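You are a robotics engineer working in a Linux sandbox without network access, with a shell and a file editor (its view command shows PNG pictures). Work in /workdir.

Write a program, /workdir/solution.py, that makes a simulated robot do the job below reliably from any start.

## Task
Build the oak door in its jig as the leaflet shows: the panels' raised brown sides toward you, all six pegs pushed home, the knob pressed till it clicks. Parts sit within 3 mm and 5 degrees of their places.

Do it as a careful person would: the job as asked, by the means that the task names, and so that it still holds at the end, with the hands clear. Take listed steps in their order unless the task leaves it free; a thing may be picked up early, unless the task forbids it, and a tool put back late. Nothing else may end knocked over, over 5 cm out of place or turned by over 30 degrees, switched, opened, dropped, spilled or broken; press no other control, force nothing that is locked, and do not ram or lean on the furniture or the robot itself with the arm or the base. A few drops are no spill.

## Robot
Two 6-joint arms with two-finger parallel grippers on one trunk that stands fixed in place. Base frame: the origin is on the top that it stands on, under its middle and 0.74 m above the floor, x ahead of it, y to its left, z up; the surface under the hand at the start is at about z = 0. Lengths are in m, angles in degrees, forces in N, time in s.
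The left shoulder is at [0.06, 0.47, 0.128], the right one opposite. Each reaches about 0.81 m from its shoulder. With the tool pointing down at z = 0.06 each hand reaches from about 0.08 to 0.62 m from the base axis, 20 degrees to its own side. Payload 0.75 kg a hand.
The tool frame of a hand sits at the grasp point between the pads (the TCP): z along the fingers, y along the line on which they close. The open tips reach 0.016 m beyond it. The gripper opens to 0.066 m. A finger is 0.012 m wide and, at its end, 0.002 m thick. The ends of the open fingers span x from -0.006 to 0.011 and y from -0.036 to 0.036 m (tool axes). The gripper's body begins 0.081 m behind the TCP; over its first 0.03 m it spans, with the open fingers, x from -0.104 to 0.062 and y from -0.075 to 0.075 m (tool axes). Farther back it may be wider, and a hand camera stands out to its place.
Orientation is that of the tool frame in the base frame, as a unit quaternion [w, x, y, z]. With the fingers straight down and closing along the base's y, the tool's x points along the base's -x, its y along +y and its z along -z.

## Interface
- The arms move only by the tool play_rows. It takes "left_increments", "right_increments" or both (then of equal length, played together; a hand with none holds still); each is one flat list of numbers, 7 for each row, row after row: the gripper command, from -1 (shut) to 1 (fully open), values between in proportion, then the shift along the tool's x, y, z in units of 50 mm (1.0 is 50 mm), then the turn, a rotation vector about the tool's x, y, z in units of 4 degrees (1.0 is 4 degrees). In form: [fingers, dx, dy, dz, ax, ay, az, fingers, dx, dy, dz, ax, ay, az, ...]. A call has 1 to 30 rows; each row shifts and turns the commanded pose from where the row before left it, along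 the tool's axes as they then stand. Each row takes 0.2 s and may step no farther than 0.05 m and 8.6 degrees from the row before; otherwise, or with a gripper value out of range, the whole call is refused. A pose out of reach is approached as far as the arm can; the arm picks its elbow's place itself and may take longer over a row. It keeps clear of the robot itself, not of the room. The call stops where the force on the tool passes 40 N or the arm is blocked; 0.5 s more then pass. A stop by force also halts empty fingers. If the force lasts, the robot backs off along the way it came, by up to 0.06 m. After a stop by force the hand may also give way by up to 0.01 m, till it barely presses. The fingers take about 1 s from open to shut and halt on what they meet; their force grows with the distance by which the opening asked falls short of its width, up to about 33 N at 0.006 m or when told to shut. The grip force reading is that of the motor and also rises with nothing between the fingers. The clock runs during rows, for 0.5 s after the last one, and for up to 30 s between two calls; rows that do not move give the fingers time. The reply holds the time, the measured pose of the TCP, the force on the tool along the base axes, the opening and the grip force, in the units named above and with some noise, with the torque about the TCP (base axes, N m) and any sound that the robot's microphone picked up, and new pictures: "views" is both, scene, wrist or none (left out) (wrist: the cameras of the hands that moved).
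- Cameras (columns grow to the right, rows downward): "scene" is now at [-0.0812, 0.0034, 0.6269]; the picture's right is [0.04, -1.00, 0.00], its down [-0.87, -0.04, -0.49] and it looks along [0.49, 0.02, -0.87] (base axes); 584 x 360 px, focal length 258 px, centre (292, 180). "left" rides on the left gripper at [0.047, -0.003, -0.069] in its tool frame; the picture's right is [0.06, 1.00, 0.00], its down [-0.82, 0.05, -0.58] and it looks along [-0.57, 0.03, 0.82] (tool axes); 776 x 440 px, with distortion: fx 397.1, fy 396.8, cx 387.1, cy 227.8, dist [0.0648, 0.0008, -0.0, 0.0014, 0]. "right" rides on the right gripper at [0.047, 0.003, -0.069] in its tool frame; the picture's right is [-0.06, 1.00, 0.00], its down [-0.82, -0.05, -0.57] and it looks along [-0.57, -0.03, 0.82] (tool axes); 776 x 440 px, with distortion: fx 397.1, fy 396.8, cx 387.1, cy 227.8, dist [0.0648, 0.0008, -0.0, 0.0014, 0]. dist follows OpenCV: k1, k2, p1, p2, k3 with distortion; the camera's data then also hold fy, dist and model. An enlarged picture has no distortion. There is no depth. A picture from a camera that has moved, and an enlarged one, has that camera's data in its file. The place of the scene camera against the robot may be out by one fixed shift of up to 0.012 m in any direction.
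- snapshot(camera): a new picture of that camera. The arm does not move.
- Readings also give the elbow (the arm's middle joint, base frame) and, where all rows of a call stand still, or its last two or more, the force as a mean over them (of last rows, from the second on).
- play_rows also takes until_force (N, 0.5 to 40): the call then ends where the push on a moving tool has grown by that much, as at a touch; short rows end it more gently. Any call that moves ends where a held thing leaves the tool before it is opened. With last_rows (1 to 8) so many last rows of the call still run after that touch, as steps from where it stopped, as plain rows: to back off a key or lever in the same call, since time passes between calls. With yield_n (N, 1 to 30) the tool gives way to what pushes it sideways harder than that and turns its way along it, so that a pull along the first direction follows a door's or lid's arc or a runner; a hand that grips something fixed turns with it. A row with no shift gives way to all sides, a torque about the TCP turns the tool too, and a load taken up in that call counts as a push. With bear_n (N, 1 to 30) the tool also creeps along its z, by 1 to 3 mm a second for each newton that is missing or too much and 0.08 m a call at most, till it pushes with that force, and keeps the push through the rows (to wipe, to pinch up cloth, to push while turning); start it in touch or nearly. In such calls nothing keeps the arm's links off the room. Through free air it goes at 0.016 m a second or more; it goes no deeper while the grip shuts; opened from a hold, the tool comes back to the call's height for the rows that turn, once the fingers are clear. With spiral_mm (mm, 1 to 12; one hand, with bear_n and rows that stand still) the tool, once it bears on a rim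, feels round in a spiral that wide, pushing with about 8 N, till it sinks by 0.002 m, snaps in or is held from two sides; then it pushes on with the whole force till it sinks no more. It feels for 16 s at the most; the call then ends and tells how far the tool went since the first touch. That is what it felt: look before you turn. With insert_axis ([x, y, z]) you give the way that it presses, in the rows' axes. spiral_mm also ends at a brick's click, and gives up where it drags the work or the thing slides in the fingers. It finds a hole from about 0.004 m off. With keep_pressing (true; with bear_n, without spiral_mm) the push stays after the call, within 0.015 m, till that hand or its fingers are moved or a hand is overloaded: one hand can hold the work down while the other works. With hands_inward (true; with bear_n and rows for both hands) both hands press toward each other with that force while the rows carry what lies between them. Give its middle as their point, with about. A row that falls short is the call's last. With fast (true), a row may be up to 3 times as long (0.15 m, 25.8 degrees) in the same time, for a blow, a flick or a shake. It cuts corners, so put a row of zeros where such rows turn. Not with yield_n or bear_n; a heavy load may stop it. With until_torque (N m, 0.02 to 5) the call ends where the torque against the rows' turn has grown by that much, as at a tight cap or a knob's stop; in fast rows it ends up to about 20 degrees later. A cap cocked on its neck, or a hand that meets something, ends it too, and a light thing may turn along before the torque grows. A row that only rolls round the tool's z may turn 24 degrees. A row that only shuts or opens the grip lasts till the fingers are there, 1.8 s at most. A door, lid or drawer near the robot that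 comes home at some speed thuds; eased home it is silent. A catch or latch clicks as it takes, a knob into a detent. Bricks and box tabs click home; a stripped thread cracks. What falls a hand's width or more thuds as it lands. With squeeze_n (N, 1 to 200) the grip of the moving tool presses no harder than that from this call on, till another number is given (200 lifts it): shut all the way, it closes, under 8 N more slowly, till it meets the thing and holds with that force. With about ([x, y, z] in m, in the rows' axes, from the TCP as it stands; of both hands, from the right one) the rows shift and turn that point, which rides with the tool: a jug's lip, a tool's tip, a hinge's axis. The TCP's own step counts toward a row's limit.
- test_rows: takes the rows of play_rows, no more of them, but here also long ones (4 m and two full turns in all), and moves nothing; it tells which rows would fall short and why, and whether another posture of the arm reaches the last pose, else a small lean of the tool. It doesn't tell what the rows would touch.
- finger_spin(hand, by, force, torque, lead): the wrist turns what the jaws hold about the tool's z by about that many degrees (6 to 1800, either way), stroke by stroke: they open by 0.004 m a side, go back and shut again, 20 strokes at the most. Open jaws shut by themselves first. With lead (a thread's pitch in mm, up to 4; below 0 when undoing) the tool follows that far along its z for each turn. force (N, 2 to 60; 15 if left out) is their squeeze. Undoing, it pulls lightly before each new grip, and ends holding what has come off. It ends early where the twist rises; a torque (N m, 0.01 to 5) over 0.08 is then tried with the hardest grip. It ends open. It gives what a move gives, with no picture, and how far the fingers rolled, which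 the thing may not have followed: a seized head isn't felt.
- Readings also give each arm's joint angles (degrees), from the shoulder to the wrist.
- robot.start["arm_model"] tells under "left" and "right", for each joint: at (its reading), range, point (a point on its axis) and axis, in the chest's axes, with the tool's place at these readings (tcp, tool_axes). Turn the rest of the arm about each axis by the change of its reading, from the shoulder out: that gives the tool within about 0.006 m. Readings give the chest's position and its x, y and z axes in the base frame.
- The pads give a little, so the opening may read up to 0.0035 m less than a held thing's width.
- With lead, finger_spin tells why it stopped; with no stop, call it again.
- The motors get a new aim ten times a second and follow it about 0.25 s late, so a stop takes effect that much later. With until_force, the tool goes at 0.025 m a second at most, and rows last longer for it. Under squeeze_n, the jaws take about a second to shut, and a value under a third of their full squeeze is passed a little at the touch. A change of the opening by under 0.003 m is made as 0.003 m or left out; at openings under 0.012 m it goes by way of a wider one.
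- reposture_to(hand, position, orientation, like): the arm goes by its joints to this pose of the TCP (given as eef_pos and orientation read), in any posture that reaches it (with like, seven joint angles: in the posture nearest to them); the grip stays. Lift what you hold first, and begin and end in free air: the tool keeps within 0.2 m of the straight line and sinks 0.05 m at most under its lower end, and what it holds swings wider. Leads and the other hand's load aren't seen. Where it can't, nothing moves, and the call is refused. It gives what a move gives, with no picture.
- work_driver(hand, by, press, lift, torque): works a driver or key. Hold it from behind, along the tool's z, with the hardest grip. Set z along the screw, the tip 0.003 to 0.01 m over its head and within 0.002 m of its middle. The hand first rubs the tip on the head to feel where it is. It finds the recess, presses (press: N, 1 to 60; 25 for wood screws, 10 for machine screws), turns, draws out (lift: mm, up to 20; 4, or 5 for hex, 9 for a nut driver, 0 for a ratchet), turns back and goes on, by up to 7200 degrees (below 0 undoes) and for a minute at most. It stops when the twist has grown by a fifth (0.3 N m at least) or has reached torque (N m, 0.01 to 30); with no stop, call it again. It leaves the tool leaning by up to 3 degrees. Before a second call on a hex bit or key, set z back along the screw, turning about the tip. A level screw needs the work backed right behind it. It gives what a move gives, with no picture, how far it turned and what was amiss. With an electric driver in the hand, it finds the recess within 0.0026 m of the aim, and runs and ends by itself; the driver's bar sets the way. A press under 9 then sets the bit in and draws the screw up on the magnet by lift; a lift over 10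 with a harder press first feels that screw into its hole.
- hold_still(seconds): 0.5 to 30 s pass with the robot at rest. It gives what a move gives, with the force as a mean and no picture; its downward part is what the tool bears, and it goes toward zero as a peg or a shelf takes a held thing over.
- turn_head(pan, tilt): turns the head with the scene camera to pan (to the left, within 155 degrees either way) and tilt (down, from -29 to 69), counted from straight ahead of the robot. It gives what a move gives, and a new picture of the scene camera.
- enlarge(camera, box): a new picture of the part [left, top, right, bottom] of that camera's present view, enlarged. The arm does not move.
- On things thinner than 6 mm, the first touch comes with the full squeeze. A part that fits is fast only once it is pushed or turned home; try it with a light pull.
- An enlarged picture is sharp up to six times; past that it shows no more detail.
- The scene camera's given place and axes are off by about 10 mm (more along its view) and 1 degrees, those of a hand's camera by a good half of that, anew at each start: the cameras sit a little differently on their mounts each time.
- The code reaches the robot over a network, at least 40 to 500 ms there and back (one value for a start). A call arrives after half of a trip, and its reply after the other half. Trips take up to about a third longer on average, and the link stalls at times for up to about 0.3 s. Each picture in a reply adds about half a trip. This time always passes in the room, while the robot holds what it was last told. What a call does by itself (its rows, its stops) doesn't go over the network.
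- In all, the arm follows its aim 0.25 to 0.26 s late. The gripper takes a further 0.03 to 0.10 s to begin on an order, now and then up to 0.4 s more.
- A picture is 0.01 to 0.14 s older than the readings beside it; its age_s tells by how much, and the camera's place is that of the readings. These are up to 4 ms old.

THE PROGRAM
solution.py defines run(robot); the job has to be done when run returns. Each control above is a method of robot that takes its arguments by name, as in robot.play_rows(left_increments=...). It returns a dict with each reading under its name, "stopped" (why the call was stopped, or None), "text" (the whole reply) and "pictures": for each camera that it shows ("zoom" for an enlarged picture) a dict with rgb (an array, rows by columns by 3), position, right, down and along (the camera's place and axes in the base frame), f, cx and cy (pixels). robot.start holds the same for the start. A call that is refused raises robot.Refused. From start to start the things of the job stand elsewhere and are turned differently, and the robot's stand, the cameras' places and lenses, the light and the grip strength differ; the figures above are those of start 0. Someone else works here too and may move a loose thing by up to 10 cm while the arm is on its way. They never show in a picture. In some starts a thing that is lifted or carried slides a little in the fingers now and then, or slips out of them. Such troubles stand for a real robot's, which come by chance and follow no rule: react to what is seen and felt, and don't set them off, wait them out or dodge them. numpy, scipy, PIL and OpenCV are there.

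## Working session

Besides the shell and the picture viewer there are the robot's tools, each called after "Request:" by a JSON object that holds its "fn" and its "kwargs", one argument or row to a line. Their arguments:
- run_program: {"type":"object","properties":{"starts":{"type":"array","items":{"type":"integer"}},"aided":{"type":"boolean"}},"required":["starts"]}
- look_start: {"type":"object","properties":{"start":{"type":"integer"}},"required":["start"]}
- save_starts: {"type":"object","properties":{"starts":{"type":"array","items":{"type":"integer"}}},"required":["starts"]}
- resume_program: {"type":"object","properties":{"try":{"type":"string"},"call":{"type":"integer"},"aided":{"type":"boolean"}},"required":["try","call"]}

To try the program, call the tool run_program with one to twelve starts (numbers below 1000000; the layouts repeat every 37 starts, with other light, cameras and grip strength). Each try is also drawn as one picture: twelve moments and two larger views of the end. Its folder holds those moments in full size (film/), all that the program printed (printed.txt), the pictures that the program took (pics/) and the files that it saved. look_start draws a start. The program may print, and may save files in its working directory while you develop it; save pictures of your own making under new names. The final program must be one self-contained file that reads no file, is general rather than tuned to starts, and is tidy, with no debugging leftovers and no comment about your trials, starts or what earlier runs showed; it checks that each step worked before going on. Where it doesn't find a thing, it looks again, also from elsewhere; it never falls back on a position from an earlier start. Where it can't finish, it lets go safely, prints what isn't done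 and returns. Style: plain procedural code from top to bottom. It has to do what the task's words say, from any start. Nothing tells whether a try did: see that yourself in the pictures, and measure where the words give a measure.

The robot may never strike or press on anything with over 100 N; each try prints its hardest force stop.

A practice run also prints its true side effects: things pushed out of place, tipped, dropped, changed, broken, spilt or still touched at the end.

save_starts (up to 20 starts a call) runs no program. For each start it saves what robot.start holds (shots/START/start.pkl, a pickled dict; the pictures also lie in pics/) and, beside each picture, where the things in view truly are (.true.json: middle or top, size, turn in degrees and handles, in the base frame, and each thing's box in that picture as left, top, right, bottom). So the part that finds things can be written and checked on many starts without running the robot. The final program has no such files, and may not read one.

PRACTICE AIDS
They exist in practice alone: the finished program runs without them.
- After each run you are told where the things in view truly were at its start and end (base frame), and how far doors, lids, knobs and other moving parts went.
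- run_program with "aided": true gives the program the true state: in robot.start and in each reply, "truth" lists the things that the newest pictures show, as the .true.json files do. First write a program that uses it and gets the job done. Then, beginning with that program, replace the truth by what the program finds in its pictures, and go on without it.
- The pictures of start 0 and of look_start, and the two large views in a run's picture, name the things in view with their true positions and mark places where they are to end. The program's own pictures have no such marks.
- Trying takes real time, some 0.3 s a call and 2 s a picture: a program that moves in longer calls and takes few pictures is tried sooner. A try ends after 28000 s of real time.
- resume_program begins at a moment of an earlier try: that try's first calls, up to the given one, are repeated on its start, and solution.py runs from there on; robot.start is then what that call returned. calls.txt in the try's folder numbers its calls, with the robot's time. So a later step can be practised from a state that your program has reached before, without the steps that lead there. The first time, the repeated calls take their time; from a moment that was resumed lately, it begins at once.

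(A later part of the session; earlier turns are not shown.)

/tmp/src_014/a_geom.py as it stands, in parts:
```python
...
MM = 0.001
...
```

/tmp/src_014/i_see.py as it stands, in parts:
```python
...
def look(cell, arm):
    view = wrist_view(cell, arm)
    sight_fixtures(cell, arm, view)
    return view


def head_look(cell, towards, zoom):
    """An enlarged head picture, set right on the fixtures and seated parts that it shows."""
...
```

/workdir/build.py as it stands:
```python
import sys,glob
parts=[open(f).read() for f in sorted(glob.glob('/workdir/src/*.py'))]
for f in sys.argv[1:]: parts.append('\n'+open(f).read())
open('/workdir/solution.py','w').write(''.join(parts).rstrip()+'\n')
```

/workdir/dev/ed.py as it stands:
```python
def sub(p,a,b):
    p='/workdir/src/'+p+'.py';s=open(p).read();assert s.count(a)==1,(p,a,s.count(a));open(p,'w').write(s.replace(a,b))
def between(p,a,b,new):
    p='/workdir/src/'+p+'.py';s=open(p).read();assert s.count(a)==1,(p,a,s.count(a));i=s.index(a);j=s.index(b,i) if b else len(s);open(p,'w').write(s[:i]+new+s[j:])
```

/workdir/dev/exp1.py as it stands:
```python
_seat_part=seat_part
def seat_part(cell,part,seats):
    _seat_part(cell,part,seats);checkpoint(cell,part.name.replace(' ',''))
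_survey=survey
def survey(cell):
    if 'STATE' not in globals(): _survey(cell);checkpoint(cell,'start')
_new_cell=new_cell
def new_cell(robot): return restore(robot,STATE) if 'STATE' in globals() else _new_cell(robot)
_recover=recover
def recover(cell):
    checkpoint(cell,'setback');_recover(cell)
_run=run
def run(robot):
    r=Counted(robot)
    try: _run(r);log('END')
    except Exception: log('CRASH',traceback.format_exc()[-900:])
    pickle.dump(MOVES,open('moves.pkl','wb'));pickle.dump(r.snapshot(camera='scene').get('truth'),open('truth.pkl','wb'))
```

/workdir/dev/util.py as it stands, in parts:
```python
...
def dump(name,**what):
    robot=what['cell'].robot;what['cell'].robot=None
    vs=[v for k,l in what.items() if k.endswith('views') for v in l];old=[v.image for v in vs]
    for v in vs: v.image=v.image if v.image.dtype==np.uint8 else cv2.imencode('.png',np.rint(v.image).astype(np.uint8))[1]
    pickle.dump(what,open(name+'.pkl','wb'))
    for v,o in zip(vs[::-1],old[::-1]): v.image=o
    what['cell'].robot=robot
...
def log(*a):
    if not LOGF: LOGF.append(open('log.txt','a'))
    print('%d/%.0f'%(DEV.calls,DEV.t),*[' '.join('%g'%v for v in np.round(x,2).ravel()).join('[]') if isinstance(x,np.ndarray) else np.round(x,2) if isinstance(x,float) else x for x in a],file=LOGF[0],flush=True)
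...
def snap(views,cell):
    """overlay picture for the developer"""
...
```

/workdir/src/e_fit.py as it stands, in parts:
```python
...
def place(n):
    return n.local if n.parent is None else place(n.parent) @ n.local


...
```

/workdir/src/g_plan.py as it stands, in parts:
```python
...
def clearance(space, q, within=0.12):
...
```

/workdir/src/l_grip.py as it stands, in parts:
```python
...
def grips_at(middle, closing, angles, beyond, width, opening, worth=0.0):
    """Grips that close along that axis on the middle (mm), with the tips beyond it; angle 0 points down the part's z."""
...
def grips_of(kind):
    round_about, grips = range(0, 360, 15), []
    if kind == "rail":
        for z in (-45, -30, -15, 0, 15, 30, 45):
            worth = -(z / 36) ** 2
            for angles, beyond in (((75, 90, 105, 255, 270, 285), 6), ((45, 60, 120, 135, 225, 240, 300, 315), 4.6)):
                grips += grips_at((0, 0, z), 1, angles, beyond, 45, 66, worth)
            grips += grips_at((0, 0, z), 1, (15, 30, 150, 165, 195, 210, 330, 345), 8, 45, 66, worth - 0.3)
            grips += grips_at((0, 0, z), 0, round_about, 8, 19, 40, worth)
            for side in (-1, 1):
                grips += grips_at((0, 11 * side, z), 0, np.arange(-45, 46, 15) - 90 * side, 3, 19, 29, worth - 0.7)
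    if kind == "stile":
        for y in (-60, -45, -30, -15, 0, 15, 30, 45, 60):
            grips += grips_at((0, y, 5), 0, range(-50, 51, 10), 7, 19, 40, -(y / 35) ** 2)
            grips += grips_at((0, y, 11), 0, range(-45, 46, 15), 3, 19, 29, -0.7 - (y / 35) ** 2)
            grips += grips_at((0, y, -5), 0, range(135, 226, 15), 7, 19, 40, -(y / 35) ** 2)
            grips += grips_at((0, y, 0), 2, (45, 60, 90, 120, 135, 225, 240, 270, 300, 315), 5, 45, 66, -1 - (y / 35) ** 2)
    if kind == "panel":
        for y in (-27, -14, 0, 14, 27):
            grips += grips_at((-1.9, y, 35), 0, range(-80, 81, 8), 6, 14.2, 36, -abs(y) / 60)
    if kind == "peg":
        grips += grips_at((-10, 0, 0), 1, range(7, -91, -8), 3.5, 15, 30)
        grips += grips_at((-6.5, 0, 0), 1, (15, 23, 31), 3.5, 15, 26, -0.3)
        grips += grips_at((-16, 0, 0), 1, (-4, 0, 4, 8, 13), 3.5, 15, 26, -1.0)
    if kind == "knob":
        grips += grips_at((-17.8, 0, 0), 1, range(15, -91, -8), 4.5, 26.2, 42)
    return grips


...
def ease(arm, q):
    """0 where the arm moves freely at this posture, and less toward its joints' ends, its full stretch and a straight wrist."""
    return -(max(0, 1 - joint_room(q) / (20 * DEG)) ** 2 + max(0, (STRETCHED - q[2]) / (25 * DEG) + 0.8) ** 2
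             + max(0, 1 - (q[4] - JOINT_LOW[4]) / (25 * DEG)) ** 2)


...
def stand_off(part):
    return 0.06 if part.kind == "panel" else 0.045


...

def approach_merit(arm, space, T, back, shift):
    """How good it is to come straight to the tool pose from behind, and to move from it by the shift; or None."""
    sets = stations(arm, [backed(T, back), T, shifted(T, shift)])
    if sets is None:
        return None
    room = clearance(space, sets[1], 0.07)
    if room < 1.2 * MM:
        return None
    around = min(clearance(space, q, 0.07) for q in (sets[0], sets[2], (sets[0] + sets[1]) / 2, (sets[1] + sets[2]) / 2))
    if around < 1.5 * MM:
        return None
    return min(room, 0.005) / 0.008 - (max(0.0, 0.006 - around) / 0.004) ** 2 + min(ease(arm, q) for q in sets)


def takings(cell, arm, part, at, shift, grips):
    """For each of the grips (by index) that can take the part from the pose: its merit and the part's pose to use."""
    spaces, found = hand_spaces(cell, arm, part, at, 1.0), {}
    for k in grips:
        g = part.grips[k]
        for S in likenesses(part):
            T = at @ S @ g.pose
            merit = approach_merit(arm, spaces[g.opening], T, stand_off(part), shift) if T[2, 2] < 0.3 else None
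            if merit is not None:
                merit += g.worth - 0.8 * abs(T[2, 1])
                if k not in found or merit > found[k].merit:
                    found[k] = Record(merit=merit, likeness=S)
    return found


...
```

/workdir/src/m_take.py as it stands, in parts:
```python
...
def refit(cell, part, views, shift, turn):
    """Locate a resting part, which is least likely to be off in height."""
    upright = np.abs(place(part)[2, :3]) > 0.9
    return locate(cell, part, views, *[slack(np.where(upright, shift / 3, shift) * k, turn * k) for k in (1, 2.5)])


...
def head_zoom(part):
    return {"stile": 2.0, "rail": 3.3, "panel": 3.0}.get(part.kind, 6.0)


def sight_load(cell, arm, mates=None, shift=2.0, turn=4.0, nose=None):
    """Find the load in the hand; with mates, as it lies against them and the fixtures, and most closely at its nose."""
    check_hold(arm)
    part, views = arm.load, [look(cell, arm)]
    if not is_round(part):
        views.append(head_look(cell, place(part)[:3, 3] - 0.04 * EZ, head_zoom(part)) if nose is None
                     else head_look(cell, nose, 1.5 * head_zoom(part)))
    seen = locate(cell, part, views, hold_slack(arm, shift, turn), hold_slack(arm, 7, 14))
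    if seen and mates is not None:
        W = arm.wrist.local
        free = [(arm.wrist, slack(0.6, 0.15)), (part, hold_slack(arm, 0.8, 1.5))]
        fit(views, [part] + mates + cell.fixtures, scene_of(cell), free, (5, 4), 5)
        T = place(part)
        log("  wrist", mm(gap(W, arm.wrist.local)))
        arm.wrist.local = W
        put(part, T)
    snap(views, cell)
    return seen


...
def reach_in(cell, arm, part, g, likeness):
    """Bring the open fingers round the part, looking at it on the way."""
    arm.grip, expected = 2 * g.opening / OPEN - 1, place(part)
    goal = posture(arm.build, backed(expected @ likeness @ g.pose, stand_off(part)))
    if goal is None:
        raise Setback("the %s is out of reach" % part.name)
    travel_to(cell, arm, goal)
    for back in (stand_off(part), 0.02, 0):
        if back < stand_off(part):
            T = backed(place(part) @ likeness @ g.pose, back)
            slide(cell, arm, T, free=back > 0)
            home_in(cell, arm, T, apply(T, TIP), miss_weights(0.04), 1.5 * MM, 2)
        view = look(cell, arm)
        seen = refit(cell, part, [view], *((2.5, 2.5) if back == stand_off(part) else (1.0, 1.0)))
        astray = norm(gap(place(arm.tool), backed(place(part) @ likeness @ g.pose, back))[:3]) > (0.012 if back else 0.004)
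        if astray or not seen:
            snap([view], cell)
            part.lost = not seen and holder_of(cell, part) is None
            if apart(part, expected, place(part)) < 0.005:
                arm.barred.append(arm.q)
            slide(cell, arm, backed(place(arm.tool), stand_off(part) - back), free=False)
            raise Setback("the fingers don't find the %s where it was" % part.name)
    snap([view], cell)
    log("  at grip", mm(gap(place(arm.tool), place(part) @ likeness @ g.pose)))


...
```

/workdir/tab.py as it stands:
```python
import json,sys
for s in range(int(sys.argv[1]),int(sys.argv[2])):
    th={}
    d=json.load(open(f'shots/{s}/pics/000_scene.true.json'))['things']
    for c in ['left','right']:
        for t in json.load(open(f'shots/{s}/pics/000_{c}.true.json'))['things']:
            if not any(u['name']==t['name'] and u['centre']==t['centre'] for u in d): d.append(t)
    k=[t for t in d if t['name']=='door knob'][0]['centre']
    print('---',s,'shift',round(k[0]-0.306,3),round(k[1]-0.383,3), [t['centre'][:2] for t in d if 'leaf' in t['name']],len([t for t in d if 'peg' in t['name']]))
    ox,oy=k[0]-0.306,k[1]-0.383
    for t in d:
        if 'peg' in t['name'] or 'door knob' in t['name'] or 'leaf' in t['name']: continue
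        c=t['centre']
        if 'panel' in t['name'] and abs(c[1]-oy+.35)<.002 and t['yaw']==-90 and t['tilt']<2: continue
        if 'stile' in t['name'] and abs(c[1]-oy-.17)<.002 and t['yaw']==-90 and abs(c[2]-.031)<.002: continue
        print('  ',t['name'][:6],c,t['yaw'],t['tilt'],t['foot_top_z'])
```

```bash
cd /workdir; awk -F/ '$1>=246 && $1<=266' runs/024_start13/log.txt | cut -c1-150 | head -20; ./py dev/snaps.py 024_start13 251; cat dev/snaps.py
```

```text
246/542   fit rail 3 0.88 0.85 233 [0.2 0.6 -0.4 -0.1 0 -0.3] sd [0.2 0.1 0.6 0.1 0.4 0.7]
246/542  seated rail 3 True [0.2 0.6 -0.4 -0.1 0 -0.3]
248/554 PLAN panel 1 right bay True 0.73 grip 0 [-1.9 0 35] tool z [-0.01 0.95 -0.31]
250/563   fit panel 1 0.72 0.23 166 [0.4 -0.6 0.2 -0.6 -0.5 0.2] sd [0.3 1.4 0.7 1.5 0.2 0.4]
250/563   fit panel 1 0.73 0.48 213 [-1.1 10.6 0.5 -4.5 -0.6 1.3] sd [0.3 1.7 1.6 2.6 0.2 0.4]
250/563   fit panel 1 0.73 0.51 215 [-0.1 0.5 0.1 -0.2 0 0.1] sd [0.3 1.1 0.7 1.4 0.2 0.4]
251/565 SETBACK the fingers don't find the panel 1 where it was
253/572   fit rail 1 0.98 0.95 164 [0 0 0.2 0 -0 0.5] sd [0.7 0.2 1.3 0.2 0.8 0.7]
253/572  seated rail 1 True [0 0 0.2 0 -0 0.5]
254/572   fit rail 2 0.89 0.81 162 [0.2 0.5 0.2 0 0 0.1] sd [0.7 0.3 1.3 0.3 0.7 0.8]
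254/572  seated rail 2 True [0.2 0.5 0.2 0 0 0.1]
255/572   fit rail 3 0.93 0.87 163 [-0.1 0.5 0.2 0 -0.1 -0.3] sd [0.7 0.4 1.2 0.3 0.6 0.7]
255/572  seated rail 3 True [-0.1 0.5 0.2 0 -0.1 -0.3]
261/572   fit knob stile 0.97 0.97 187 [-0.3 0.2 -0 -0.2 0.1 -0.1] sd [0.5 0.4 0.5 0.4 0.6 0.3]
261/572   fit panel 1 0.63 0.47 92 [0.9 -0.4 0.1 2.1 0.2 -2.7] sd [0.9 0.8 0.5 0.7 0.8 0.6]
261/572   fit panel 2 0.89 0.82 92 [0.2 -0.2 0.1 -0.2 0.2 -0.1] sd [0.7 0.6 0.5 0.5 0.6 0.5]
261/572 seek panel 1 [309.17 -279.61 80.15] [309 -280 80] (np.float32(0.42), 0.32, 125, True)
261/572 seek panel 1 [320 -256 12] [306 -263 79] (np.float32(0.29), 0.29, 193, True)
261/572 seek panel 1 [336 -352 12] [304 -287 89] (np.float32(0.42), 0.35, 160, True)
261/572 seek panel 1 [208 -200 12] [272 -257 114] (np.float32(0.28), 0.26, 326, True)
import sys,glob,cv2,numpy as np
d=sys.argv[1];fs=sorted(glob.glob(f'/workdir/runs/{d}/snap*.jpg'));ns=np.array([int(f[-8:-4]) for f in fs])
ims=[cv2.imread(fs[np.abs(ns-int(a)).argmin()]) for a in sys.argv[2:]]
c=2 if len(ims)<=4 else 3;w=776 if c==2 else 520
ims=[cv2.resize(i,(w,w*440//776),interpolation=cv2.INTER_AREA) for i in ims];ims+=[ims[0]*0]*(-len(ims)%c)
cv2.imwrite('/workdir/v/a.png',np.vstack([np.hstack(ims[i:i+c]) for i in range(0,len(ims),c)]))
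```

View /workdir/v/a.png

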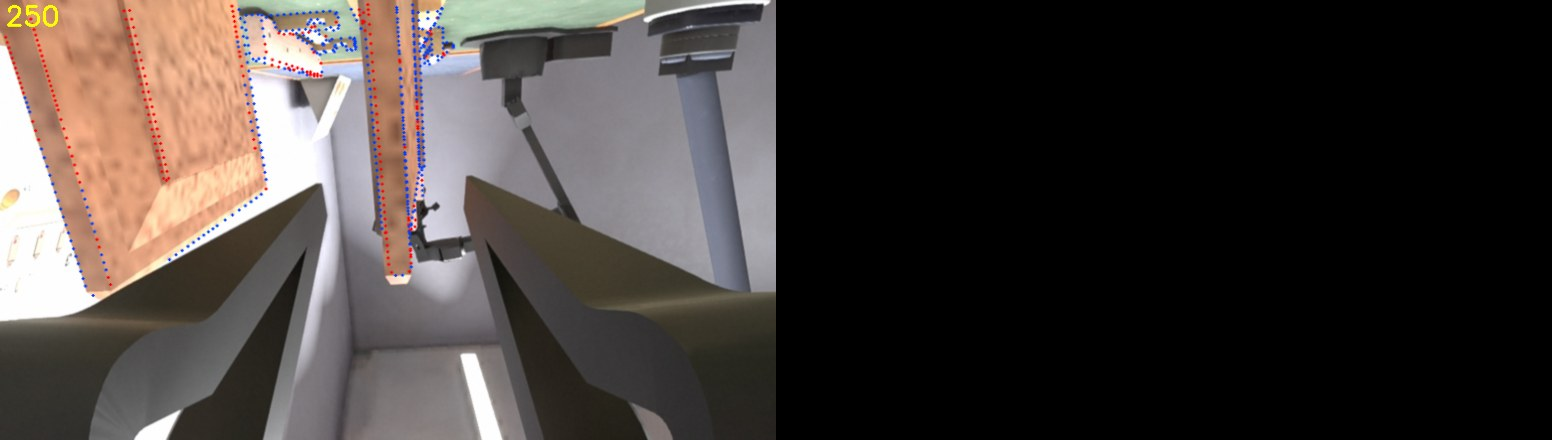

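```bash
cd /workdir; awk -F/ '$1>=262 && $1<=272' runs/024_start13/log.txt | cut -c1-150 | head -8; cat src/e_fit.py | sed -n '/^def edge_samples/,$p'
```

```text
265/594 seek panel 1 [309.17 -279.61 80.15] [309 -279 80] (np.float32(0.47), 0.19, 468, True)
265/594 seek panel 1 [320 -272 12] [310 -291 80] (np.float32(0.79), 0.59, 452, True)
266/605 SETBACK no hand can bring the panel 1 to its place
267/605   fit rail 1 0.98 0.95 164 [0 0.1 0.2 0.1 -0 0.5] sd [0.7 0.2 1.3 0.2 0.8 0.7]
267/605  seated rail 1 True [0 0.1 0.2 0.1 -0 0.5]
268/605   fit rail 2 0.89 0.81 162 [0.2 0.5 0.2 0 0 0.1] sd [0.7 0.3 1.3 0.3 0.7 0.8]
268/605  seated rail 2 True [0.2 0.5 0.2 0 0 0.1]
269/605   fit rail 3 0.93 0.84 163 [-0.1 0.5 0.2 0 -0.1 -0.3] sd [0.7 0.4 1.2 0.3 0.6 0.7]
def edge_samples(view, targets, things, step):
    """Points on the targets' edges that should show in the view, with the change of colour expected across each."""
    eye = place(view.camera)[:3, 3]
    found = []
    for t in targets:
        T, s = place(t), t.shape
        own_eye = (eye - T[:3, 3]) @ T[:3, :3]
        sight = own_eye - s.points
        first, second = (sight * s.first).sum(1) > 0, (sight * s.second).sum(1) > 0
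        smooth = (s.first * s.second).sum(1) > 0.87
        keep = np.where(s.is_hole, (unit(sight) * s.first).sum(1) > 0.3, np.where(smooth, first != second, first | second))
        k = np.flatnonzero(keep)
        points = apply(T, s.points[k])
        pixels, depth = project(view, points)
        along = (project(view, points + s.tangents[k] @ T[:3, :3].T * 1e-4)[0] - pixels) / 1e-4
        keep = in_picture(view, pixels, depth, 4) & (np.linalg.norm(along, axis=1) * s.spacing[k] >= step)
        k, points, pixels, along = k[keep], points[keep], pixels[keep], unit(along[keep])
        across = np.column_stack([-along[:, 1], along[:, 0]])
        inward = ((project(view, points + s.second[k] @ T[:3, :3].T * 1e-4)[0] - pixels) * across).sum(1) > 0
        found.append((np.full(len(k), next(i for i, u in enumerate(things) if u is t)), k, points, pixels, across,
                      np.where(s.is_hole[k], np.where(inward, 1, -1), 0),
                      s.is_hole[k] & ((unit(sight[k]) * s.second[k]).sum(1) > 0.25)))
    owner, index, points, pixels, across, hole, lip = (np.concatenate(column) for column in zip(*found))
    rays = rays_through(view, np.vstack([pixels, pixels - 1.3 * across, pixels + 1.3 * across]))
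    reach, material, normal, met = (a.reshape((3, len(points)) + a.shape[1:])
                                    for a in cast(eye, rays, things + view.blockers))
    material[1][hole < 0] = material[2][hole > 0] = HOLE
    change = expected_colour(material[2], normal[2]) - expected_colour(material[1], normal[1])
    crease = np.where(np.isin(material[1], (WALNUT, BRASS)), 0.45, 0.87)
    differs = (material[1] != material[2]) | ((normal[1] * normal[2]).sum(1) < crease)
    stepped = np.abs(((rays.reshape(3, -1, 3)[2] * reach[2][:, None] - rays.reshape(3, -1, 3)[1] * reach[1][:, None])
                      * normal[1]).sum(1)) > 3 * MM
    own = (met[1] == owner) | (met[2] == owner)
    behind_robot = ((material[1] == BLACK) & (met[1] != owner) & (reach[1] < reach[0] - 3 * MM)) | \
                   ((material[2] == BLACK) & (met[2] != owner) & (reach[2] < reach[0] - 3 * MM))
    keep = (reach[0] > np.linalg.norm(points - eye, axis=1) - 0.4 * MM) & (differs | stepped) & own & ~behind_robot
    return Record(view=view, owner=owner[keep], index=index[keep], points=points[keep], pixels=pixels[keep],
                  across=across[keep], change=change[keep], faint=(~differs | lip | (norm_rows(change) < 0.1))[keep])


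def norm_rows(a):
    return np.linalg.norm(a, axis=-1)


def edge_profiles(samples, reach):
    """How well the picture shows the expected edge at each whole pixel across it, and that edge's finer offset."""
    steps = np.arange(-reach - 3, reach + 4)
    along = samples.across[:, ::-1] * (1, -1)
    line = samples.pixels[:, None] + steps[None, :, None] * samples.across[:, None]
    colours = sum(cv2.remap(samples.view.image, (line + k * along[:, None]).astype(np.float32), None, cv2.INTER_LINEAR,
                            borderMode=cv2.BORDER_REPLICATE) for k in (-1.5, 0, 1.5)) / 3
    features = opponent(np.log(colours + 14))
    change = (features[:, 4:] + features[:, 3:-1] - features[:, 1:-3] - features[:, :-4]) / 2
    size = norm_rows(change)
    likeness = (change * unit(samples.change)[:, None]).sum(2) / (size + 1e-6)
    likeness = np.where(samples.faint[:, None], 0.6 * np.abs(change[..., 0]) / (size + 1e-6), np.clip(1.5 * likeness, 0, 1))
    slope = norm_rows(colours[:, 3:-1] - colours[:, 1:-3])
    before, here, after = slope[:, :-2], slope[:, 1:-1], slope[:, 2:]
    peak = (here >= before) & (here > after)
    score = peak * (likeness * np.clip((size - 0.035) / (size + 0.07) * 1.3, 0, 1))[:, 1:-1]
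    return score, steps[3:-3] + np.where(peak, 0.5 * (after - before) / np.maximum(2 * here - before - after, 1e-6), 0)


def edge_rates(samples, things, free):
    """Pixels that each sample moves across its edge for each unit of each free node's six own-axis motions."""
    C = place(samples.view.camera)
    p = apply(inv(C), samples.points)
    pull = np.column_stack([samples.across, -(samples.across * p[:, :2]).sum(1) / p[:, 2]]) * (samples.view.f / p[:, 2:])
    pull = pull @ C[:3, :3].T
    rates = np.zeros((len(p), 6 * len(free)))
    for i, (n, _) in enumerate(free):
        sign = np.array([rides_on(t, n) for t in things], float)[samples.owner] - rides_on(samples.view.camera, n)
        T = place(n)
        own = pull @ T[:3, :3] * sign[:, None]
        rates[:, 6 * i:6 * i + 6] = np.hstack([own, np.cross(apply(inv(T), samples.points), own)])
    return rates


def best_guess(score, rates, prior, reach):
    """The motion (in spreads of the prior) that lays most samples on edges, by an annealed random search."""
    random = np.random.default_rng(0)
    leverage = ((rates @ np.linalg.inv(np.eye(len(prior)) + rates.T @ rates / 4)) * rates).sum(1)
    chance = np.minimum(leverage, 12 * leverage.mean()) + 0.25 * leverage.mean()
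    pick = random.choice(len(score), 450, p=chance / chance.sum())
    gain = min(1.0, len(score) / 60)
    score, rates = score[pick], rates[pick].astype(np.float32)
    base = (np.arange(len(score)) * score.shape[1])[None]
    guesses = np.vstack([np.zeros(len(prior)), random.normal(size=(1400, len(prior))) * 1.2 - prior])
    for blur, kept in ((reach / 5, 150), (reach / 8, 80), (reach / 13, 40), (1.6, 15), (1.2, 1)):
        blur = max(blur, 1.2)
        offsets = np.arange(score.shape[1])
        kernel = np.exp(-0.5 * ((offsets[:, None] - offsets) / blur) ** 2).astype(np.float32)
        soft = (score.astype(np.float32) ** 3 @ kernel ** 3) ** (1 / 3)
        soft = soft - soft.mean(1, keepdims=True)
        soft[:, [0, -1]] = 0
        at = np.clip(np.rint(guesses.astype(np.float32) @ rates.T).astype(np.int32) + reach, 0, 2 * reach)
        merit = gain * soft.ravel()[base + at].mean(1) - 0.004 * ((guesses + prior) ** 2).sum(1)
        guesses = guesses[np.argsort(-merit)[:kept]]
        if kept > 1:
            shake = np.linalg.cholesky(np.linalg.inv(4 * np.eye(len(prior)) + rates.T @ rates / len(rates) / (0.5 * blur) ** 2))
            children = np.repeat(guesses, 900 // kept, 0)
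            guesses = np.vstack([guesses, children + random.normal(size=children.shape) @ shake.T])
    return guesses[0]


def settle_on_edges(score, offset, rates, prior, guess):
    """Robust least squares from the guess on. Gives the motion, its covariance and each sample's support."""
    for width in (2.0, 1.5, 1.1, 0.9, 0.8, 0.8):
        miss = offset - (rates @ guess)[:, None]
        pull = score * np.exp(-0.5 * (miss / width) ** 2)
        best = pull.argmax(1)
        rows = np.arange(len(best))
        weight = pull[rows, best]
        information = np.eye(len(prior)) + rates.T @ (rates * weight[:, None]) / 4
        guess = np.linalg.solve(information, rates.T @ (weight * offset[rows, best]) / 4 - prior)
    support = (score * (np.abs(offset - (rates @ guess)[:, None]) < 1.5)).max(1) > 0.25
    return guess, np.linalg.inv(information), support


def fit(views, targets, things, free, reaches=(24, 6), step=7):
    """Move the free nodes until the targets' edges lie on the pictures' edges.

    free: pairs of a node and how far it may be off (three shifts and three turns in its own axes).
    Gives the number of samples, the share that found an edge (overall, and of those that tell of the motion which is
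    least borne out) and the free nodes' uncertainty."""
    spreads = np.concatenate([np.maximum(s, 1e-7) for _, s in free])
    moved = np.zeros(len(spreads))
    result = Record(total=0, overall=0.0, weakest=0.0, covariance=np.diag(spreads ** 2))
    for reach in reaches:
        batches = [b for b in (edge_samples(v, targets, things, step) for v in views) if len(b.owner)]
        if not batches:
            return result
        score, offset = (np.vstack(a) for a in zip(*[edge_profiles(b, reach) for b in batches]))
        rates = np.vstack([edge_rates(b, things, free) for b in batches]) * spreads
        moving = np.abs(rates).sum(1) > 1e-3
        guess = np.zeros(len(spreads))
        if reach > 6 and moving.any():
            guess = best_guess(score[moving], rates[moving], moved, reach)
        guess, covariance, support = settle_on_edges(score, offset, rates, moved, guess)
        moved = moved + guess
        for (n, _), motion in zip(free, (guess * spreads).reshape(-1, 6)):
            n.local = n.local @ pose(motion[:3], rot(motion[3:]))
    result.overall, result.total = float(support.mean()), len(support)
    offered, found = (30 * np.eye(len(spreads)) + r.T @ r for r in (rates, rates[support]))
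    result.weakest = float(np.linalg.eigvals(np.linalg.solve(offered, found)).real.min())
    result.covariance = covariance * np.outer(spreads, spreads)
    return result


def slack(shift_mm, turn_deg):
    """How far a node may be off, from one or three values each."""
    return np.r_[np.broadcast_to(shift_mm, 3) * MM, np.broadcast_to(turn_deg, 3) * DEG]
```

```bash
cd /workdir; cat src/j_survey.py; sed -n '/^def wrist_view/,/^def calib/p' src/i_see.py | head -120; ls runs/024_start31/pics | wc -l; ls runs/024_start31/pics | head -5
```

```text
# ---------------------------------------------------------------- finding the kit and the leaflet

def draw_back(cell, arm):
    """From the start, draw the hand up and in before it swings aside."""
    follow(cell, arm, [np.r_[arm.q[0], PARK[arm.hand][1:]], PARK[arm.hand]], free=False)
    command_afresh(cell, arm)


def values_at(view, picture, points):
    pixels, depth = project(view, points)
    at = np.clip(np.rint(pixels), 0, view.size - 1).astype(int)
    return picture[at[..., 1], at[..., 0]] * in_picture(view, pixels, depth, 0)


def best_spot(view, picture, inside, outside, xs, ys, turns):
    """The pose on the table at which the inside points lie on high values of the picture and the others on low ones."""
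    shifts = np.array(corners_of(xs, ys, [0]))
    weights = np.r_[np.full(len(inside), 1 / len(inside)), np.full(len(outside), -1 / len(outside))]
    scores = np.array([values_at(view, picture, np.vstack([inside, outside]) @ rot_z(turn).T + shifts[:, None]) @ weights
                       for turn in turns])
    turn, shift = np.unravel_index(scores.argmax(), scores.shape)
    return pose(shifts[shift], rot_z(turns[turn])), scores.max()


def table_views(cell):
    """Enlarged head pictures that together cover the table."""
    whole = Record(camera=cell.head, f=cell.robot.start["pictures"]["scene"]["f"], centre=np.zeros(2))
    size = np.array(cell.robot.start["pictures"]["scene"]["rgb"].shape[1::-1])
    rays = rays_through(whole, np.array(corners_of((-0.29, 0, 0.29), (-0.13, 0.19))) * size)
    return [head_view(cell, place(cell.head)[:3, 3] + ray, 2.9) for ray in rays]


def find_kit(cell, overview):
    cell.kit = node(pose((0.3, 0, 0)))
    cell.fixtures = [thing(name, s, pose(at), cell.kit) for name, (s, at) in FIXTURES.items()]
    cell.jig = cell.fixtures[0]
    eye = place(cell.head)[:3, 3]
    rays = unit(apply(cell.kit.local, corners_of(np.arange(-0.13, 0.14, 0.012), np.arange(-0.48, 0.48, 0.012), [0])) - eye)
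    reach, _, _, owner = cast(eye, rays, cell.fixtures)
    points = apply(inv(cell.kit.local), eye + rays * reach[:, None])
    logs = np.log(overview.image + 14)
    yellow = np.clip((logs[..., 0] + logs[..., 1]) / 2 - logs[..., 2] + 0.5 * (logs[..., 0] - logs[..., 1]), 0, None)
    yellow = np.clip(yellow - np.median(yellow), 0, 0.3)
    cell.kit.local, _ = best_spot(overview, yellow, points[owner >= 0][::2], points[owner < 0][::2],
                                  np.arange(0.15, 0.5, 0.008), np.arange(-0.3, 0.3, 0.008), np.arange(-9, 10, 3) * DEG)
    views = table_views(cell)
    free = [(cell.kit, slack((8, 8, 0), (0, 0, 1.5)))]
    fit(views, cell.fixtures, cell.fixtures, free, (30,), 8)
    result = fit(views, cell.fixtures, cell.fixtures, free + [(cell.head, slack((6, 6, 14), 0.7))], (24, 10, 4), 6)
    return result.overall > 0.4, views


def find_leaflet(cell, overview, views):
    bright = np.clip((overview.image.min(2) - np.median(overview.image.min(2))) / 60, 0, 1)
    up, along = np.meshgrid(np.linspace(0.02, 0.6, 8), np.linspace(-0.2, 0.2, 21))
    inside = np.column_stack([-0.0965 + 0.095 * up.ravel(), along.ravel(), 0.265 * up.ravel()])
    outside = np.vstack([inside[up.ravel() < 0.2] * (1, 1, 0) - (0.03, 0, 0),
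                         inside[along.ravel() > 0.16] + (0, 0.04, 0), inside[along.ravel() < -0.16] - (0, 0.04, 0)])
    T, _ = best_spot(overview, bright, inside, outside, np.arange(0.5, 0.8, 0.008), np.arange(-0.5, 0.5, 0.008),
                     np.arange(-12, 13, 3) * DEG)
    cell.leaflet = thing("leaflet", LEAFLET, T)
    return fit([overview] + views, [cell.leaflet], scene_of(cell), [(cell.leaflet, slack((8, 8, 0), (0, 0, 2)))], (20, 5))


def new_part(cell, kind, name, its_shape, mass, T):
    part = thing(name, its_shape, T)
    part.kind, part.mass, part.skin, part.steady, part.done = kind, mass, surface_points(its_shape), False, False
    part.grooves, part.lost, part.rest, part.seat, part.home, part.pokes = (), False, np.array(T), None, None, 0
    cell.parts.append(part)
    return part


def is_round(part):
    return part.kind in ("peg", "knob")


def fill_racks(cell):
    """Suppose each racked part in its rack; all are looked for before they are taken."""
    def at(x, y, z):
        return cell.kit.local @ pose((x, y, z))
    cell.lower = new_part(cell, "stile", "plain stile", PLAIN_STILE, 0.18, at(0.1, 0.19, 0.0305))
    cell.upper = new_part(cell, "stile", "knob stile", KNOB_STILE, 0.18, at(0.16, 0.19, 0.0305))
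    cell.panels = [new_part(cell, "panel", "panel %d" % (i + 1), PANEL, 0.12, at(x, -0.33, 0.0795)) for i, x in enumerate((0.01, 0.085))]
    cell.pegs = [new_part(cell, "peg", "peg %d" % (i + 1), PEG, 0.004, at(x, y, 0.0297)) for i, (x, y) in enumerate(PEG_HOMES)]
    cell.knob = new_part(cell, "knob", "knob", KNOB, 0.01, at(0.015, 0.4025, 0.0297))


def look_round(cell, points, before, count, facing=None):
    """Hand pictures of a place from the sides that show most of its points and differ most from those seen before.

    With facing, they are close-ups of a face that is turned that way."""
    middle, views = points.mean(0), []
    ranges, room, lowest = ((0.24, 0.32), 0.05, 0.15) if facing is None else ((0.15, 0.3), 0.025, 0.07)
    for arm in sorted(cell.arms.values(), key=lambda arm: norm(arm.build.base[:3, 3] - middle)):
        if arm.load is not None or len(views) == count:
            continue
        if other_arm(cell, arm).load is None:
            park(cell, other_arm(cell, arm))
        arm.grip, choices = 1.0, []
        for q in look_postures(arm, space_for(cell, arm, opening=OPEN), [middle], ranges, 62 * DEG, 90, room, len(before)):
            T = forward(arm.build, q)
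            eye = (T @ arm.camera.local)[:3, 3]
            shown = np.mean(cast(eye, unit(points - eye), scene_of(cell))[0] > norm_rows(points - eye) - 0.005)
            shown *= 1 if facing is None else 2 * unit(eye - middle) @ facing
            if T[2, 3] > lowest and shown > (0.1 if facing is None else 0.35):
                choices.append((q, unit(eye - middle), shown))
        while choices and len(views) < count:
            seen = np.array([unit(place(v.camera)[:3, 3] - middle) for v in before + views])
            worth = [3 * shown + norm_rows(seen.reshape(-1, 3) - side).min(initial=1.0) * 2 - 0.6 * travel(arm.q, q) for q, side, shown in choices]
            try:
                travel_to(cell, arm, choices.pop(int(np.argmax(worth)))[0])
            except Setback:
                continue
            view = look(cell, arm)
            views.append(frozen(view if facing is None else wrist_view(cell, arm, middle, 2.0)))
    return views
def wrist_view(cell, arm, towards=None, zoom=1.0):
    """An undistorted picture from the hand, enlarged round a point if one is given."""
    size = np.array(cell.robot.start["pictures"][arm.hand]["rgb"].shape[1::-1])
    picture = enlarged(cell, arm.hand, place(arm.camera), size, towards, zoom)
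    q = posture(IDEAL[arm.hand], camera_pose(picture) @ inv(arm.given_mount), -1.0)
    if q is not None and travel(q, arm.q) < 0.01:
        arm.q = q
        pose_arm(arm)
    return view_of(picture, arm.camera, robot_of(cell) + cell.frame)


def head_view(cell, towards=None, zoom=1.0):
    size = np.array(cell.robot.start["pictures"]["scene"]["rgb"].shape[1::-1])
    return view_of(enlarged(cell, "scene", place(cell.head), size, towards, zoom), cell.head, robot_of(cell) + cell.frame)


def enlarged(cell, camera, T, size, towards, zoom):
    half, middle = size / zoom / 2, size / 2
    if towards is not None:
        p = apply(inv(T), towards)
        middle = np.clip(middle + cell.robot.start["pictures"][camera]["f"] * p[:2] / max(p[2], 0.01), half, size - half)
    corners = np.rint(np.r_[middle - half, middle + half]).astype(int).tolist()
    return cell.robot.enlarge(camera=camera, box=corners)["pictures"]["zoom"]


def frozen(view):
    """The view as it will stay when the robot moves on."""
    return Record(**{**vars(view), "camera": node(place(view.camera)),
                     "blockers": [thing(t.name, t.shape, place(t)) for t in view.blockers]})


def set_errors(arm, errors):
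    arm.errors = errors
    arm.build = Record(base=nudged(IDEAL[arm.hand].base, errors[:6]), offset=errors[6:12])
    arm.camera.local = arm.given_mount @ pose(errors[12:15], rot(errors[15:]))
    arm.pedestal.local[:2, 3] = arm.build.base[:2, 3]
    pose_arm(arm)


def camera_rates(arm, q):
    """The camera's pose at these readings, and how it shifts and turns with each of the arm's errors."""
    C = forward(arm.build, q) @ arm.camera.local
    rates = np.zeros((6, 18))
    rates[:, :6] = lever_map(C[:3, 3] - arm.build.base[:3, 3])
    rates[:, 6:12] = joint_rates(arm.build, q, C[:3, 3])
    rates[:3, 12:15] = rates[3:, 15:] = C[:3, :3]
    return C, rates


def lever_map(lever):
    """Takes a shift and turn at one point to those at a point that lies this far from it."""
    M = np.eye(6)
    M[:3, 3:] = np.cross(np.eye(3), lever).T
    return M


def own_to_outer(T):
    return np.kron(np.eye(2), T[:3, :3])


def learn_errors(arm):
    """Least squares over all sightings; the newest counts most, so the model is best where the arm now is."""
    for _ in range(4):
        information = np.diag(1 / ERROR_SPREAD ** 2)
        pull = -information @ arm.errors
        terms = []
        for mount, covariance in arm.mount_sightings:
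            step = inv(arm.camera.local) @ mount
            terms.append((np.eye(18)[12:], np.r_[step[:3, 3], rotvec(step)], covariance + np.diag(slack(0.3, 0.12) ** 2)))
        for s in arm.sightings:
            C, rates = camera_rates(arm, s.q)
            newest = s is arm.sightings[-1] and arm.known
            terms.append((rates, gap(C, s.camera), s.covariance + np.diag(slack(0.35, 0.09) ** 2) * (0.15 if newest else 1)))
        for rates, miss, covariance in terms:
            weight = np.linalg.inv(covariance)
            if arm.known:
                weight = weight / (1 + miss @ weight @ miss / 40)
            information = information + rates.T @ weight @ rates
            pull = pull + rates.T @ weight @ miss
        arm.doubt = np.linalg.inv(information)
        set_errors(arm, arm.errors + arm.doubt @ pull)


def anchors_of(cell):
    return cell.fixtures + [part for part in cell.parts if part.steady]


def sight_fingers(cell, arm, view):
    """Find the camera's pose on the hand from where the fingers show."""
    fingers = [arm.fingers[side][0] for side in (-1, 1)]
    hand_only = Record(**{**vars(view), "blockers": []})
    before, best = arm.camera.local, None
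    for depth in (0,) if arm.mount_sightings else (0, 0.012, -0.008, 0.022):
        arm.camera.local = before @ pose((0, 0, depth))
        fit([hand_only], fingers, fingers, [(arm.camera, slack((4, 4, 6), 0.5))], (16, 6) if arm.mount_sightings else (60, 20), 3)
        result = fit([hand_only], fingers, fingers, [(arm.camera, slack((4, 4, 6), 0.4))], (6, 4), 3)
        if best is None or result.overall > best[0].overall:
            best = result, arm.camera.local
    arm.camera.local = before
    if best[0].overall > 0.45:
        arm.mount_sightings.append((best[1], best[0].covariance))
        learn_errors(arm)
    return best[0]


def sight_fixtures(cell, arm, view):
    """Find the hand from the fixtures that the view shows, and learn the arm's errors from that."""
    anchors, things, W = anchors_of(cell), scene_of(cell), arm.wrist.local
    if arm.doubt is None:
        learn_errors(arm)
    C, rates = camera_rates(arm, arm.q)
    to_wrist = own_to_outer(W).T @ lever_map(W[:3, 3] - C[:3, 3])
    covariance = to_wrist @ rates @ arm.doubt @ rates.T @ to_wrist.T
    spread = 1.3 * np.sqrt(np.diag(covariance)) + slack(1.0, 0.3)
    reach = int(np.clip(view.f * (norm(spread[3:5]) * 1.6 + norm(spread[:2]) * 4), 8, 70))
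    random, best = np.random.default_rng(2), None
    for attempt in range(6 if reach > 30 else 1):
        start = random.multivariate_normal(np.zeros(6), covariance) * (attempt > 0)
        arm.wrist.local = W @ pose(start[:3], rot(start[3:]))
        if reach > 12:
144
000_left.json
000_left.png
000_right.json
000_right.png
000_scene.json
```

```bash
cd /workdir/dev; python3 - <<'E'
from ed import *
sub('l_grip','''            grips += grips_at((0, 0, z), 1, (15, 30, 150, 165, 195, 210, 330, 345), 8, 45, 66, worth - 0.3)
''','''            grips += grips_at((0, 0, z), 1, (15, 30, 150, 165, 195, 210, 330, 345), 8, 45, 66, worth - 0.3)
            grips += grips_at((0, 0, z), 1, (45, 60, 75, 90, 105, 120, 135, 225, 240, 255, 270, 285, 300, 315), 1.5, 45, 55, worth - 1)
''')
sub('l_grip','''def approach_merit(arm, space, T, back, shift):
    """How good it is to come straight to the tool pose from behind, and to move from it by the shift; or None."""
''','''def approach_merit(arm, space, T, back, shift, graze=0.0):
    """How good it is to come straight to the tool pose from behind, and to move from it by the shift; or None.

    graze: by how much the hand's margins may be cut into, at a heavy cost."""
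''')
between('l_grip','    if room < 1.2 * MM:','def takings','''    if room < 1.2 * MM - graze:
        return None
    around = min(clearance(space, q, 0.07) for q in (sets[0], sets[2], (sets[0] + sets[1]) / 2, (sets[1] + sets[2]) / 2))
    cut = max(1.2 * MM - room, 1.5 * MM - around)
    if cut > graze:
        return None
    return (min(room, 0.005) / 0.008 - (max(0.0, 0.006 - around) / 0.004) ** 2 + min(ease(arm, q) for q in sets)
            - (cut > 0) * (1.5 + cut / MM))


''')
sub('l_grip','merit = approach_merit(arm, spaces[g.opening], T, stand_off(part), shift) if','merit = approach_merit(arm, spaces[g.opening], T, stand_off(part), shift, 2.5 * MM) if')
sub('m_take','''        view = look(cell, arm)
        seen = refit(cell, part, [view], *((2.5, 2.5) if back == stand_off(part) else (1.0, 1.0)))
''','''        views = [look(cell, arm)] + ([head_look(cell, place(part)[:3, 3], head_zoom(part))] if part.kind == "panel" else [])
        seen = refit(cell, part, views, *((2.5, 2.5) if back == stand_off(part) else (1.0, 1.0)))
''')
sub('m_take','''            snap([view], cell)
            part.lost = not seen and''','''            snap(views, cell)
            part.lost = not seen and''')
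sub('m_take','''    snap([view], cell)
    log("  at grip"''','''    snap(views, cell)
    log("  at grip"''')
E
cd ..; cat >> dev/exp1.py <<'E'
_find_loose=find_loose
def find_loose(cell,part,views,near=None,guesses=()):
    before=DEV.calls;n=len(views);ok=_find_loose(cell,part,views,near,guesses)
    if DEV.calls>before+8 or not ok or 'DUMPALL' in globals():
        dump('find_%s_%d'%(part.name.replace(' ',''),DEV.calls),cell=cell,views=views,n=n,name=part.name,near=near,guesses=guesses)
    return ok
E
cat > dev/only_survey.py <<'E'
DUMPALL=1
def build_door(cell): pass
E
python3 build.py dev/util.py dev/exp1.py dev/only_survey.py; ./py 200 dev/why.py 'runs/024_start22/cp_start*' "rail 3" | grep -v "^    ";./py 200 dev/why.py 'runs/024_start6/cp_start*' "rail 2" "rail 3"| grep -v "^    "; sed -n '/^def sight_fixtures/,$p' src/i_see.py | tail -72
```

```text
rail 3 [ 340. -191.   23.] [-0.01 -1.   -0.  ] shift [ 0.  0. 27.]
  left 0 -9
  right 3 -4.1
rail 2 [  71. -314.   17.] [ 0.93  0.36 -0.  ] shift [ 0.  0. 27.]
  left 0 -9
  right 1 -8.3
rail 3 [  76. -196.   10.] [-1.   -0.01 -0.  ] shift [ 0.  0. 45.]
  left 52 0.3
  right 113 0.5
        if result.overall > 0.68:
            break
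    result, found = best
    arm.wrist.local = W
    if result.overall < 0.55 or result.total < 120:
        return None
    C = found @ arm.tool.local @ arm.camera.local
    to_camera = lever_map(C[:3, 3] - found[:3, 3]) @ own_to_outer(found)
    arm.sightings = arm.sightings[:12] + arm.sightings[12:][-24:]
    arm.sightings.append(Record(q=arm.q, camera=C, covariance=to_camera @ result.covariance @ to_camera.T))
    learn_errors(arm)
    return result


def look(cell, arm):
    view = wrist_view(cell, arm)
    sight_fixtures(cell, arm, view)
    return view


def head_look(cell, towards, zoom):
    """An enlarged head picture, set right on the fixtures and seated parts that it shows."""
    view = head_view(cell, towards, zoom)
    view.camera = node(place(cell.head))
    if fit([view], anchors_of(cell), scene_of(cell), [(view.camera, slack(0.5, 0.06))], (5, 4), 7).overall < 0.4:
        view.camera = node(place(cell.head))
    return view


def look_postures(arm, space, targets, ranges, steepest, count, room, seed=0):
    """Random joint sets at which the camera looks at one of the targets from the clear."""
    random, found = np.random.default_rng(seed), []
    for _ in range(count * 60):
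        target = targets[random.integers(len(targets))]
        along = unit(random.normal(size=3) * 0.6 - EZ)
        if along[2] > -math.cos(steepest):
            continue
        C = frame(target - along * random.uniform(*ranges), random.normal(size=3), along) @ pose(rotation=rot(EX * -8 * DEG))
        q = posture(arm.build, C @ inv(arm.camera.local), 7 * DEG)
        if q is not None and clearance(space, q) > room:
            found.append(q)
            if len(found) == count:
                break
    return found


def calibrate(cell, arm):
    """Look at the fixtures from those postures that tell most about the arm's errors. Gives the views."""
    targets = [apply(place(f), s.middle) for f in cell.fixtures if f.name != "stile rack" for s in f.shape.solids]
    space = space_for(cell, arm)
    choices = [q for q in look_postures(arm, space, targets, (0.22, 0.3), 48 * DEG, 160, 0.07) if forward(arm.build, q)[2, 3] > 0.16]
    noise, views = np.diag(1 / slack(1, 0.25) ** 2), []
    learn_errors(arm)

    def worth(q):
        rates = camera_rates(arm, q)[1]
        return np.linalg.slogdet(np.eye(6) + noise @ rates @ arm.doubt @ rates.T)[1] - 1.5 * travel(arm.q, q)

    for _ in range(min(12, len(choices))):
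        travel_to(cell, arm, choices.pop(int(np.argmax([worth(q) for q in choices]))))
        view = wrist_view(cell, arm)
        if len(arm.mount_sightings) < 3:
            sight_fingers(cell, arm, view)
        sight_fixtures(cell, arm, view)
        views.append((arm.q, view, frozen(view)))
        if len(arm.sightings) >= 6 and arm.mount_sightings:
            arm.known = True
            learn_errors(arm)
            for q, _, still in views:
                still.camera.local = forward(arm.build, q) @ arm.camera.local
            return [still for _, _, still in views]
    raise Setback("the %s hand's camera can't make out the fixtures" % arm.hand)
```

```bash
cd /workdir/dev; python3 - <<'E'
from ed import *
sub('l_grip','''    if kind == "stile":
        for y in (-60''','''        for z in (-77, 77):
            grips += grips_at((0, 0, z), 1, [side * angle for side in (-1, 1) for angle in range(45, 136, 15)], 3.5, 27, 40, -2.8)
            grips += grips_at((0, 0, z), 0, round_about, 6, 7, 20, -2.8)
    if kind == "stile":
        for y in (-60''')
E
cd ..; python3 build.py dev/util.py dev/exp1.py dev/only_survey.py; ./py 200 dev/why.py 'runs/024_start22/cp_start*' "rail 3" | grep -A3 right;./py 200 dev/why.py 'runs/024_start6/cp_start*' "rail 2" | grep -A3 right; python3 tab.py 0 37 | cut -c1-200 | grep -E "^ ?(1|7|8|10|11|12|15|19|21|25|27|29|30|32|33|34|36)\b"
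```

```text
  right 10 -2.2
     0 [  0.   0. -77.] [-0.26 -0.01 -0.97] [ 87.6 258.    6.6  15. ] 1 [  35.   35.   77.    6.   81. -150.]
     0 [  0.   0. -77.] [-0.5  -0.02 -0.87] [ 50.3 290.3   6.6  30. ] 1 [  32.   46.   62.   13.   99. -152.]
     0 [ 0.  0. 77.] [ 0.26  0.   -0.97] [162.8 120.    5.4  15. ] 1 [ 61.   6. 125. -21.  44.  72.]
  right 3 -3.3
     1 [ 0.  0. 77.] [ 0.59  0.   -0.81] [118.   13.2   4.6  15. ] 1 [132.   5. 138. -28.  66.   7.]
     1 [ 0.  0. 77.] [ 0.74 -0.16 -0.66] [128.2  32.8   4.   70.9] 1 [132.  16. 130. -27.  78.   8.]
     1 [ 0.  0. 45.] [ 0.74 -0.16 -0.66] [108.7   8.2   2.7  75.8] 1 [131.  12. 136. -28.  76.   8.]
```

Request:
{"fn": "run_program", "kwargs": {
  "starts": [31],
  "aided": true
}}

```text
start 31: the program ran to its end; ended at 155 s after 47 calls; force stops 0; side effects: none; picture: runs/025_start31/film.png
truly, at the start (base frame, m): plain door stile middle [0.331, 0.364, 0.023], turned -179.0 degrees; knob stile middle [0.51, 0.02, 0.031], turned -90.0 degrees; end rail middle [0.473, -0.087, 0.028], turned 175.0 degrees; double-grooved rail middle [0.254, -0.269, 0.01], turned 13.0 degrees; end rail middle [0.511, -0.272, 0.01], turned 1.0 degrees; raised door panel middle [0.358, -0.5, 0.08], turned -90.0 degrees; raised door panel middle [0.433, -0.5, 0.08], turned -90.0 degrees; walnut peg middle [0.277, 0.098, 0.03], turned -90.0 degrees; walnut peg middle [0.277, 0.143, 0.03], turned -90.0 degrees; walnut peg middle [0.277, 0.188, 0.03], turned -90.0 degrees; walnut peg middle [0.277, 0.233, 0.03], turned -90.0 degrees; walnut peg middle [0.367, 0.098, 0.03], turned -90.0 degrees; walnut peg middle [0.367, 0.143, 0.03], turned -90.0 degrees; door knob middle [0.356, 0.233,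 0.029], turned -90.0 degrees; door leaflet middle [0.677, -0.196, 0.133], turned -89.0 degrees
truly, at the end (base frame, m): plain door stile middle [0.331, 0.364, 0.023], turned -179.0 degrees; knob stile middle [0.51, 0.02, 0.031], turned -90.0 degrees; end rail middle [0.473, -0.087, 0.028], turned 175.0 degrees; double-grooved rail middle [0.254, -0.269, 0.01], turned 13.0 degrees; end rail middle [0.511, -0.272, 0.01], turned 1.0 degrees; raised door panel middle [0.358, -0.5, 0.08], turned -90.0 degrees; raised door panel middle [0.433, -0.5, 0.08], turned -90.0 degrees; walnut peg middle [0.277, 0.098, 0.03], turned -90.0 degrees; walnut peg middle [0.277, 0.143, 0.03], turned -90.0 degrees; walnut peg middle [0.277, 0.188, 0.03], turned -90.0 degrees; walnut peg middle [0.277, 0.233, 0.03], turned -90.0 degrees; walnut peg middle [0.367, 0.098, 0.03], turned -90.0 degrees; walnut peg middle [0.367, 0.143, 0.03], turned -90.0 degrees; door knob middle [0.356, 0.233, 0.029], turned -90.0 degrees
```

```bash
cd /workdir; cut -c1-150 runs/025_start31/log.txt | grep -v "  fit" | tail -12; cat runs/025_start31/printed.txt | tail -3; ls -la runs/025_start31/*.pkl
```

```text
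                                 ~~~~~~~^^^^^^
  File "solution.py", line 2648, in survey
    find_lost(cell, views, {})
    ~~~~~~~~~^^^^^^^^^^^^^^^^^
  File "solution.py", line 2591, in find_lost
    part.lost = not find_loose(cell, part, views, nearby.get(part.name), guesses)
                    ~~~~~~~~~~^^^^^^^^^^^^^^^^^^^^^^^^^^^^^^^^^^^^^^^^^^^^^^^^^^^
  File "solution.py", line 2796, in find_loose
    dump('find_%s_%d'%(part.name.replace(' ',''),DEV.calls),cell=cell,views=views,n=n,name=part.name,near=near,guesses=guesses)
    ~~~~^^^^^^^^^^^^^^^^^^^^^^^^^^^^^^^^^^^^^^^^^^^^^^^^^^^^^^^^^^^^^^^^^^^^^^^^^^^^^^^^^^^^^^^^^^^^^^^^^^^^^^^^^^^^^^^^^^^^^^^
TypeError: dump() got multiple values for argument 'name'

-rw-r--r-- 1 agent agent 25093 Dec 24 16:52 runs/025_start31/moves.pkl
-rw-r--r-- 1 agent agent  1813 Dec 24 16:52 runs/025_start31/truth.pkl
```

```bash
cd /workdir; sed -i 's/n=n,name=part.name/n=n,part=part.name/' dev/exp1.py; python3 build.py dev/util.py dev/exp1.py dev/only_survey.py; (cd /tmp/m 2>/dev/null; rm -f find_*); timeout 200 ./py 190 dev/mock1.py 31 | tail -2 | cut -c1-200; ls /tmp/m/find*
```

```text
/tmp/m/find_rail1_49.pkl
/tmp/m/find_rail2_57.pklTraceback (most recent call last):
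  File "/workdir/dev/mock1.py", line 63, in <module>
    open('log.txt','w');t=time.time();m=M(int(n));g['run'](m);print(n,m.calls,round(m.t),round(time.time()-t));print(open('log.txt').read()[-700:])
                                                  ~~~~~~~~^^^
  File "<string>", line 2789, in run
  File "<string>", line 2697, in run
  File "<string>", line 2780, in survey
  File "<string>", line 2648, in survey
  File "<string>", line 2591, in find_lost
  File "<string>", line 2794, in find_loose
  File "<string>", line 1622, in find_loose
  File "<string>", line 1452, in traces_in
    return _wrapfunc(a, 'argmin', axis=axis, out=out, **kwds)
    return _wrapit(obj, method, *args, **kwds)
    result = getattr(arr, method)(*args, **kwds)
KeyboardInterrupt
```

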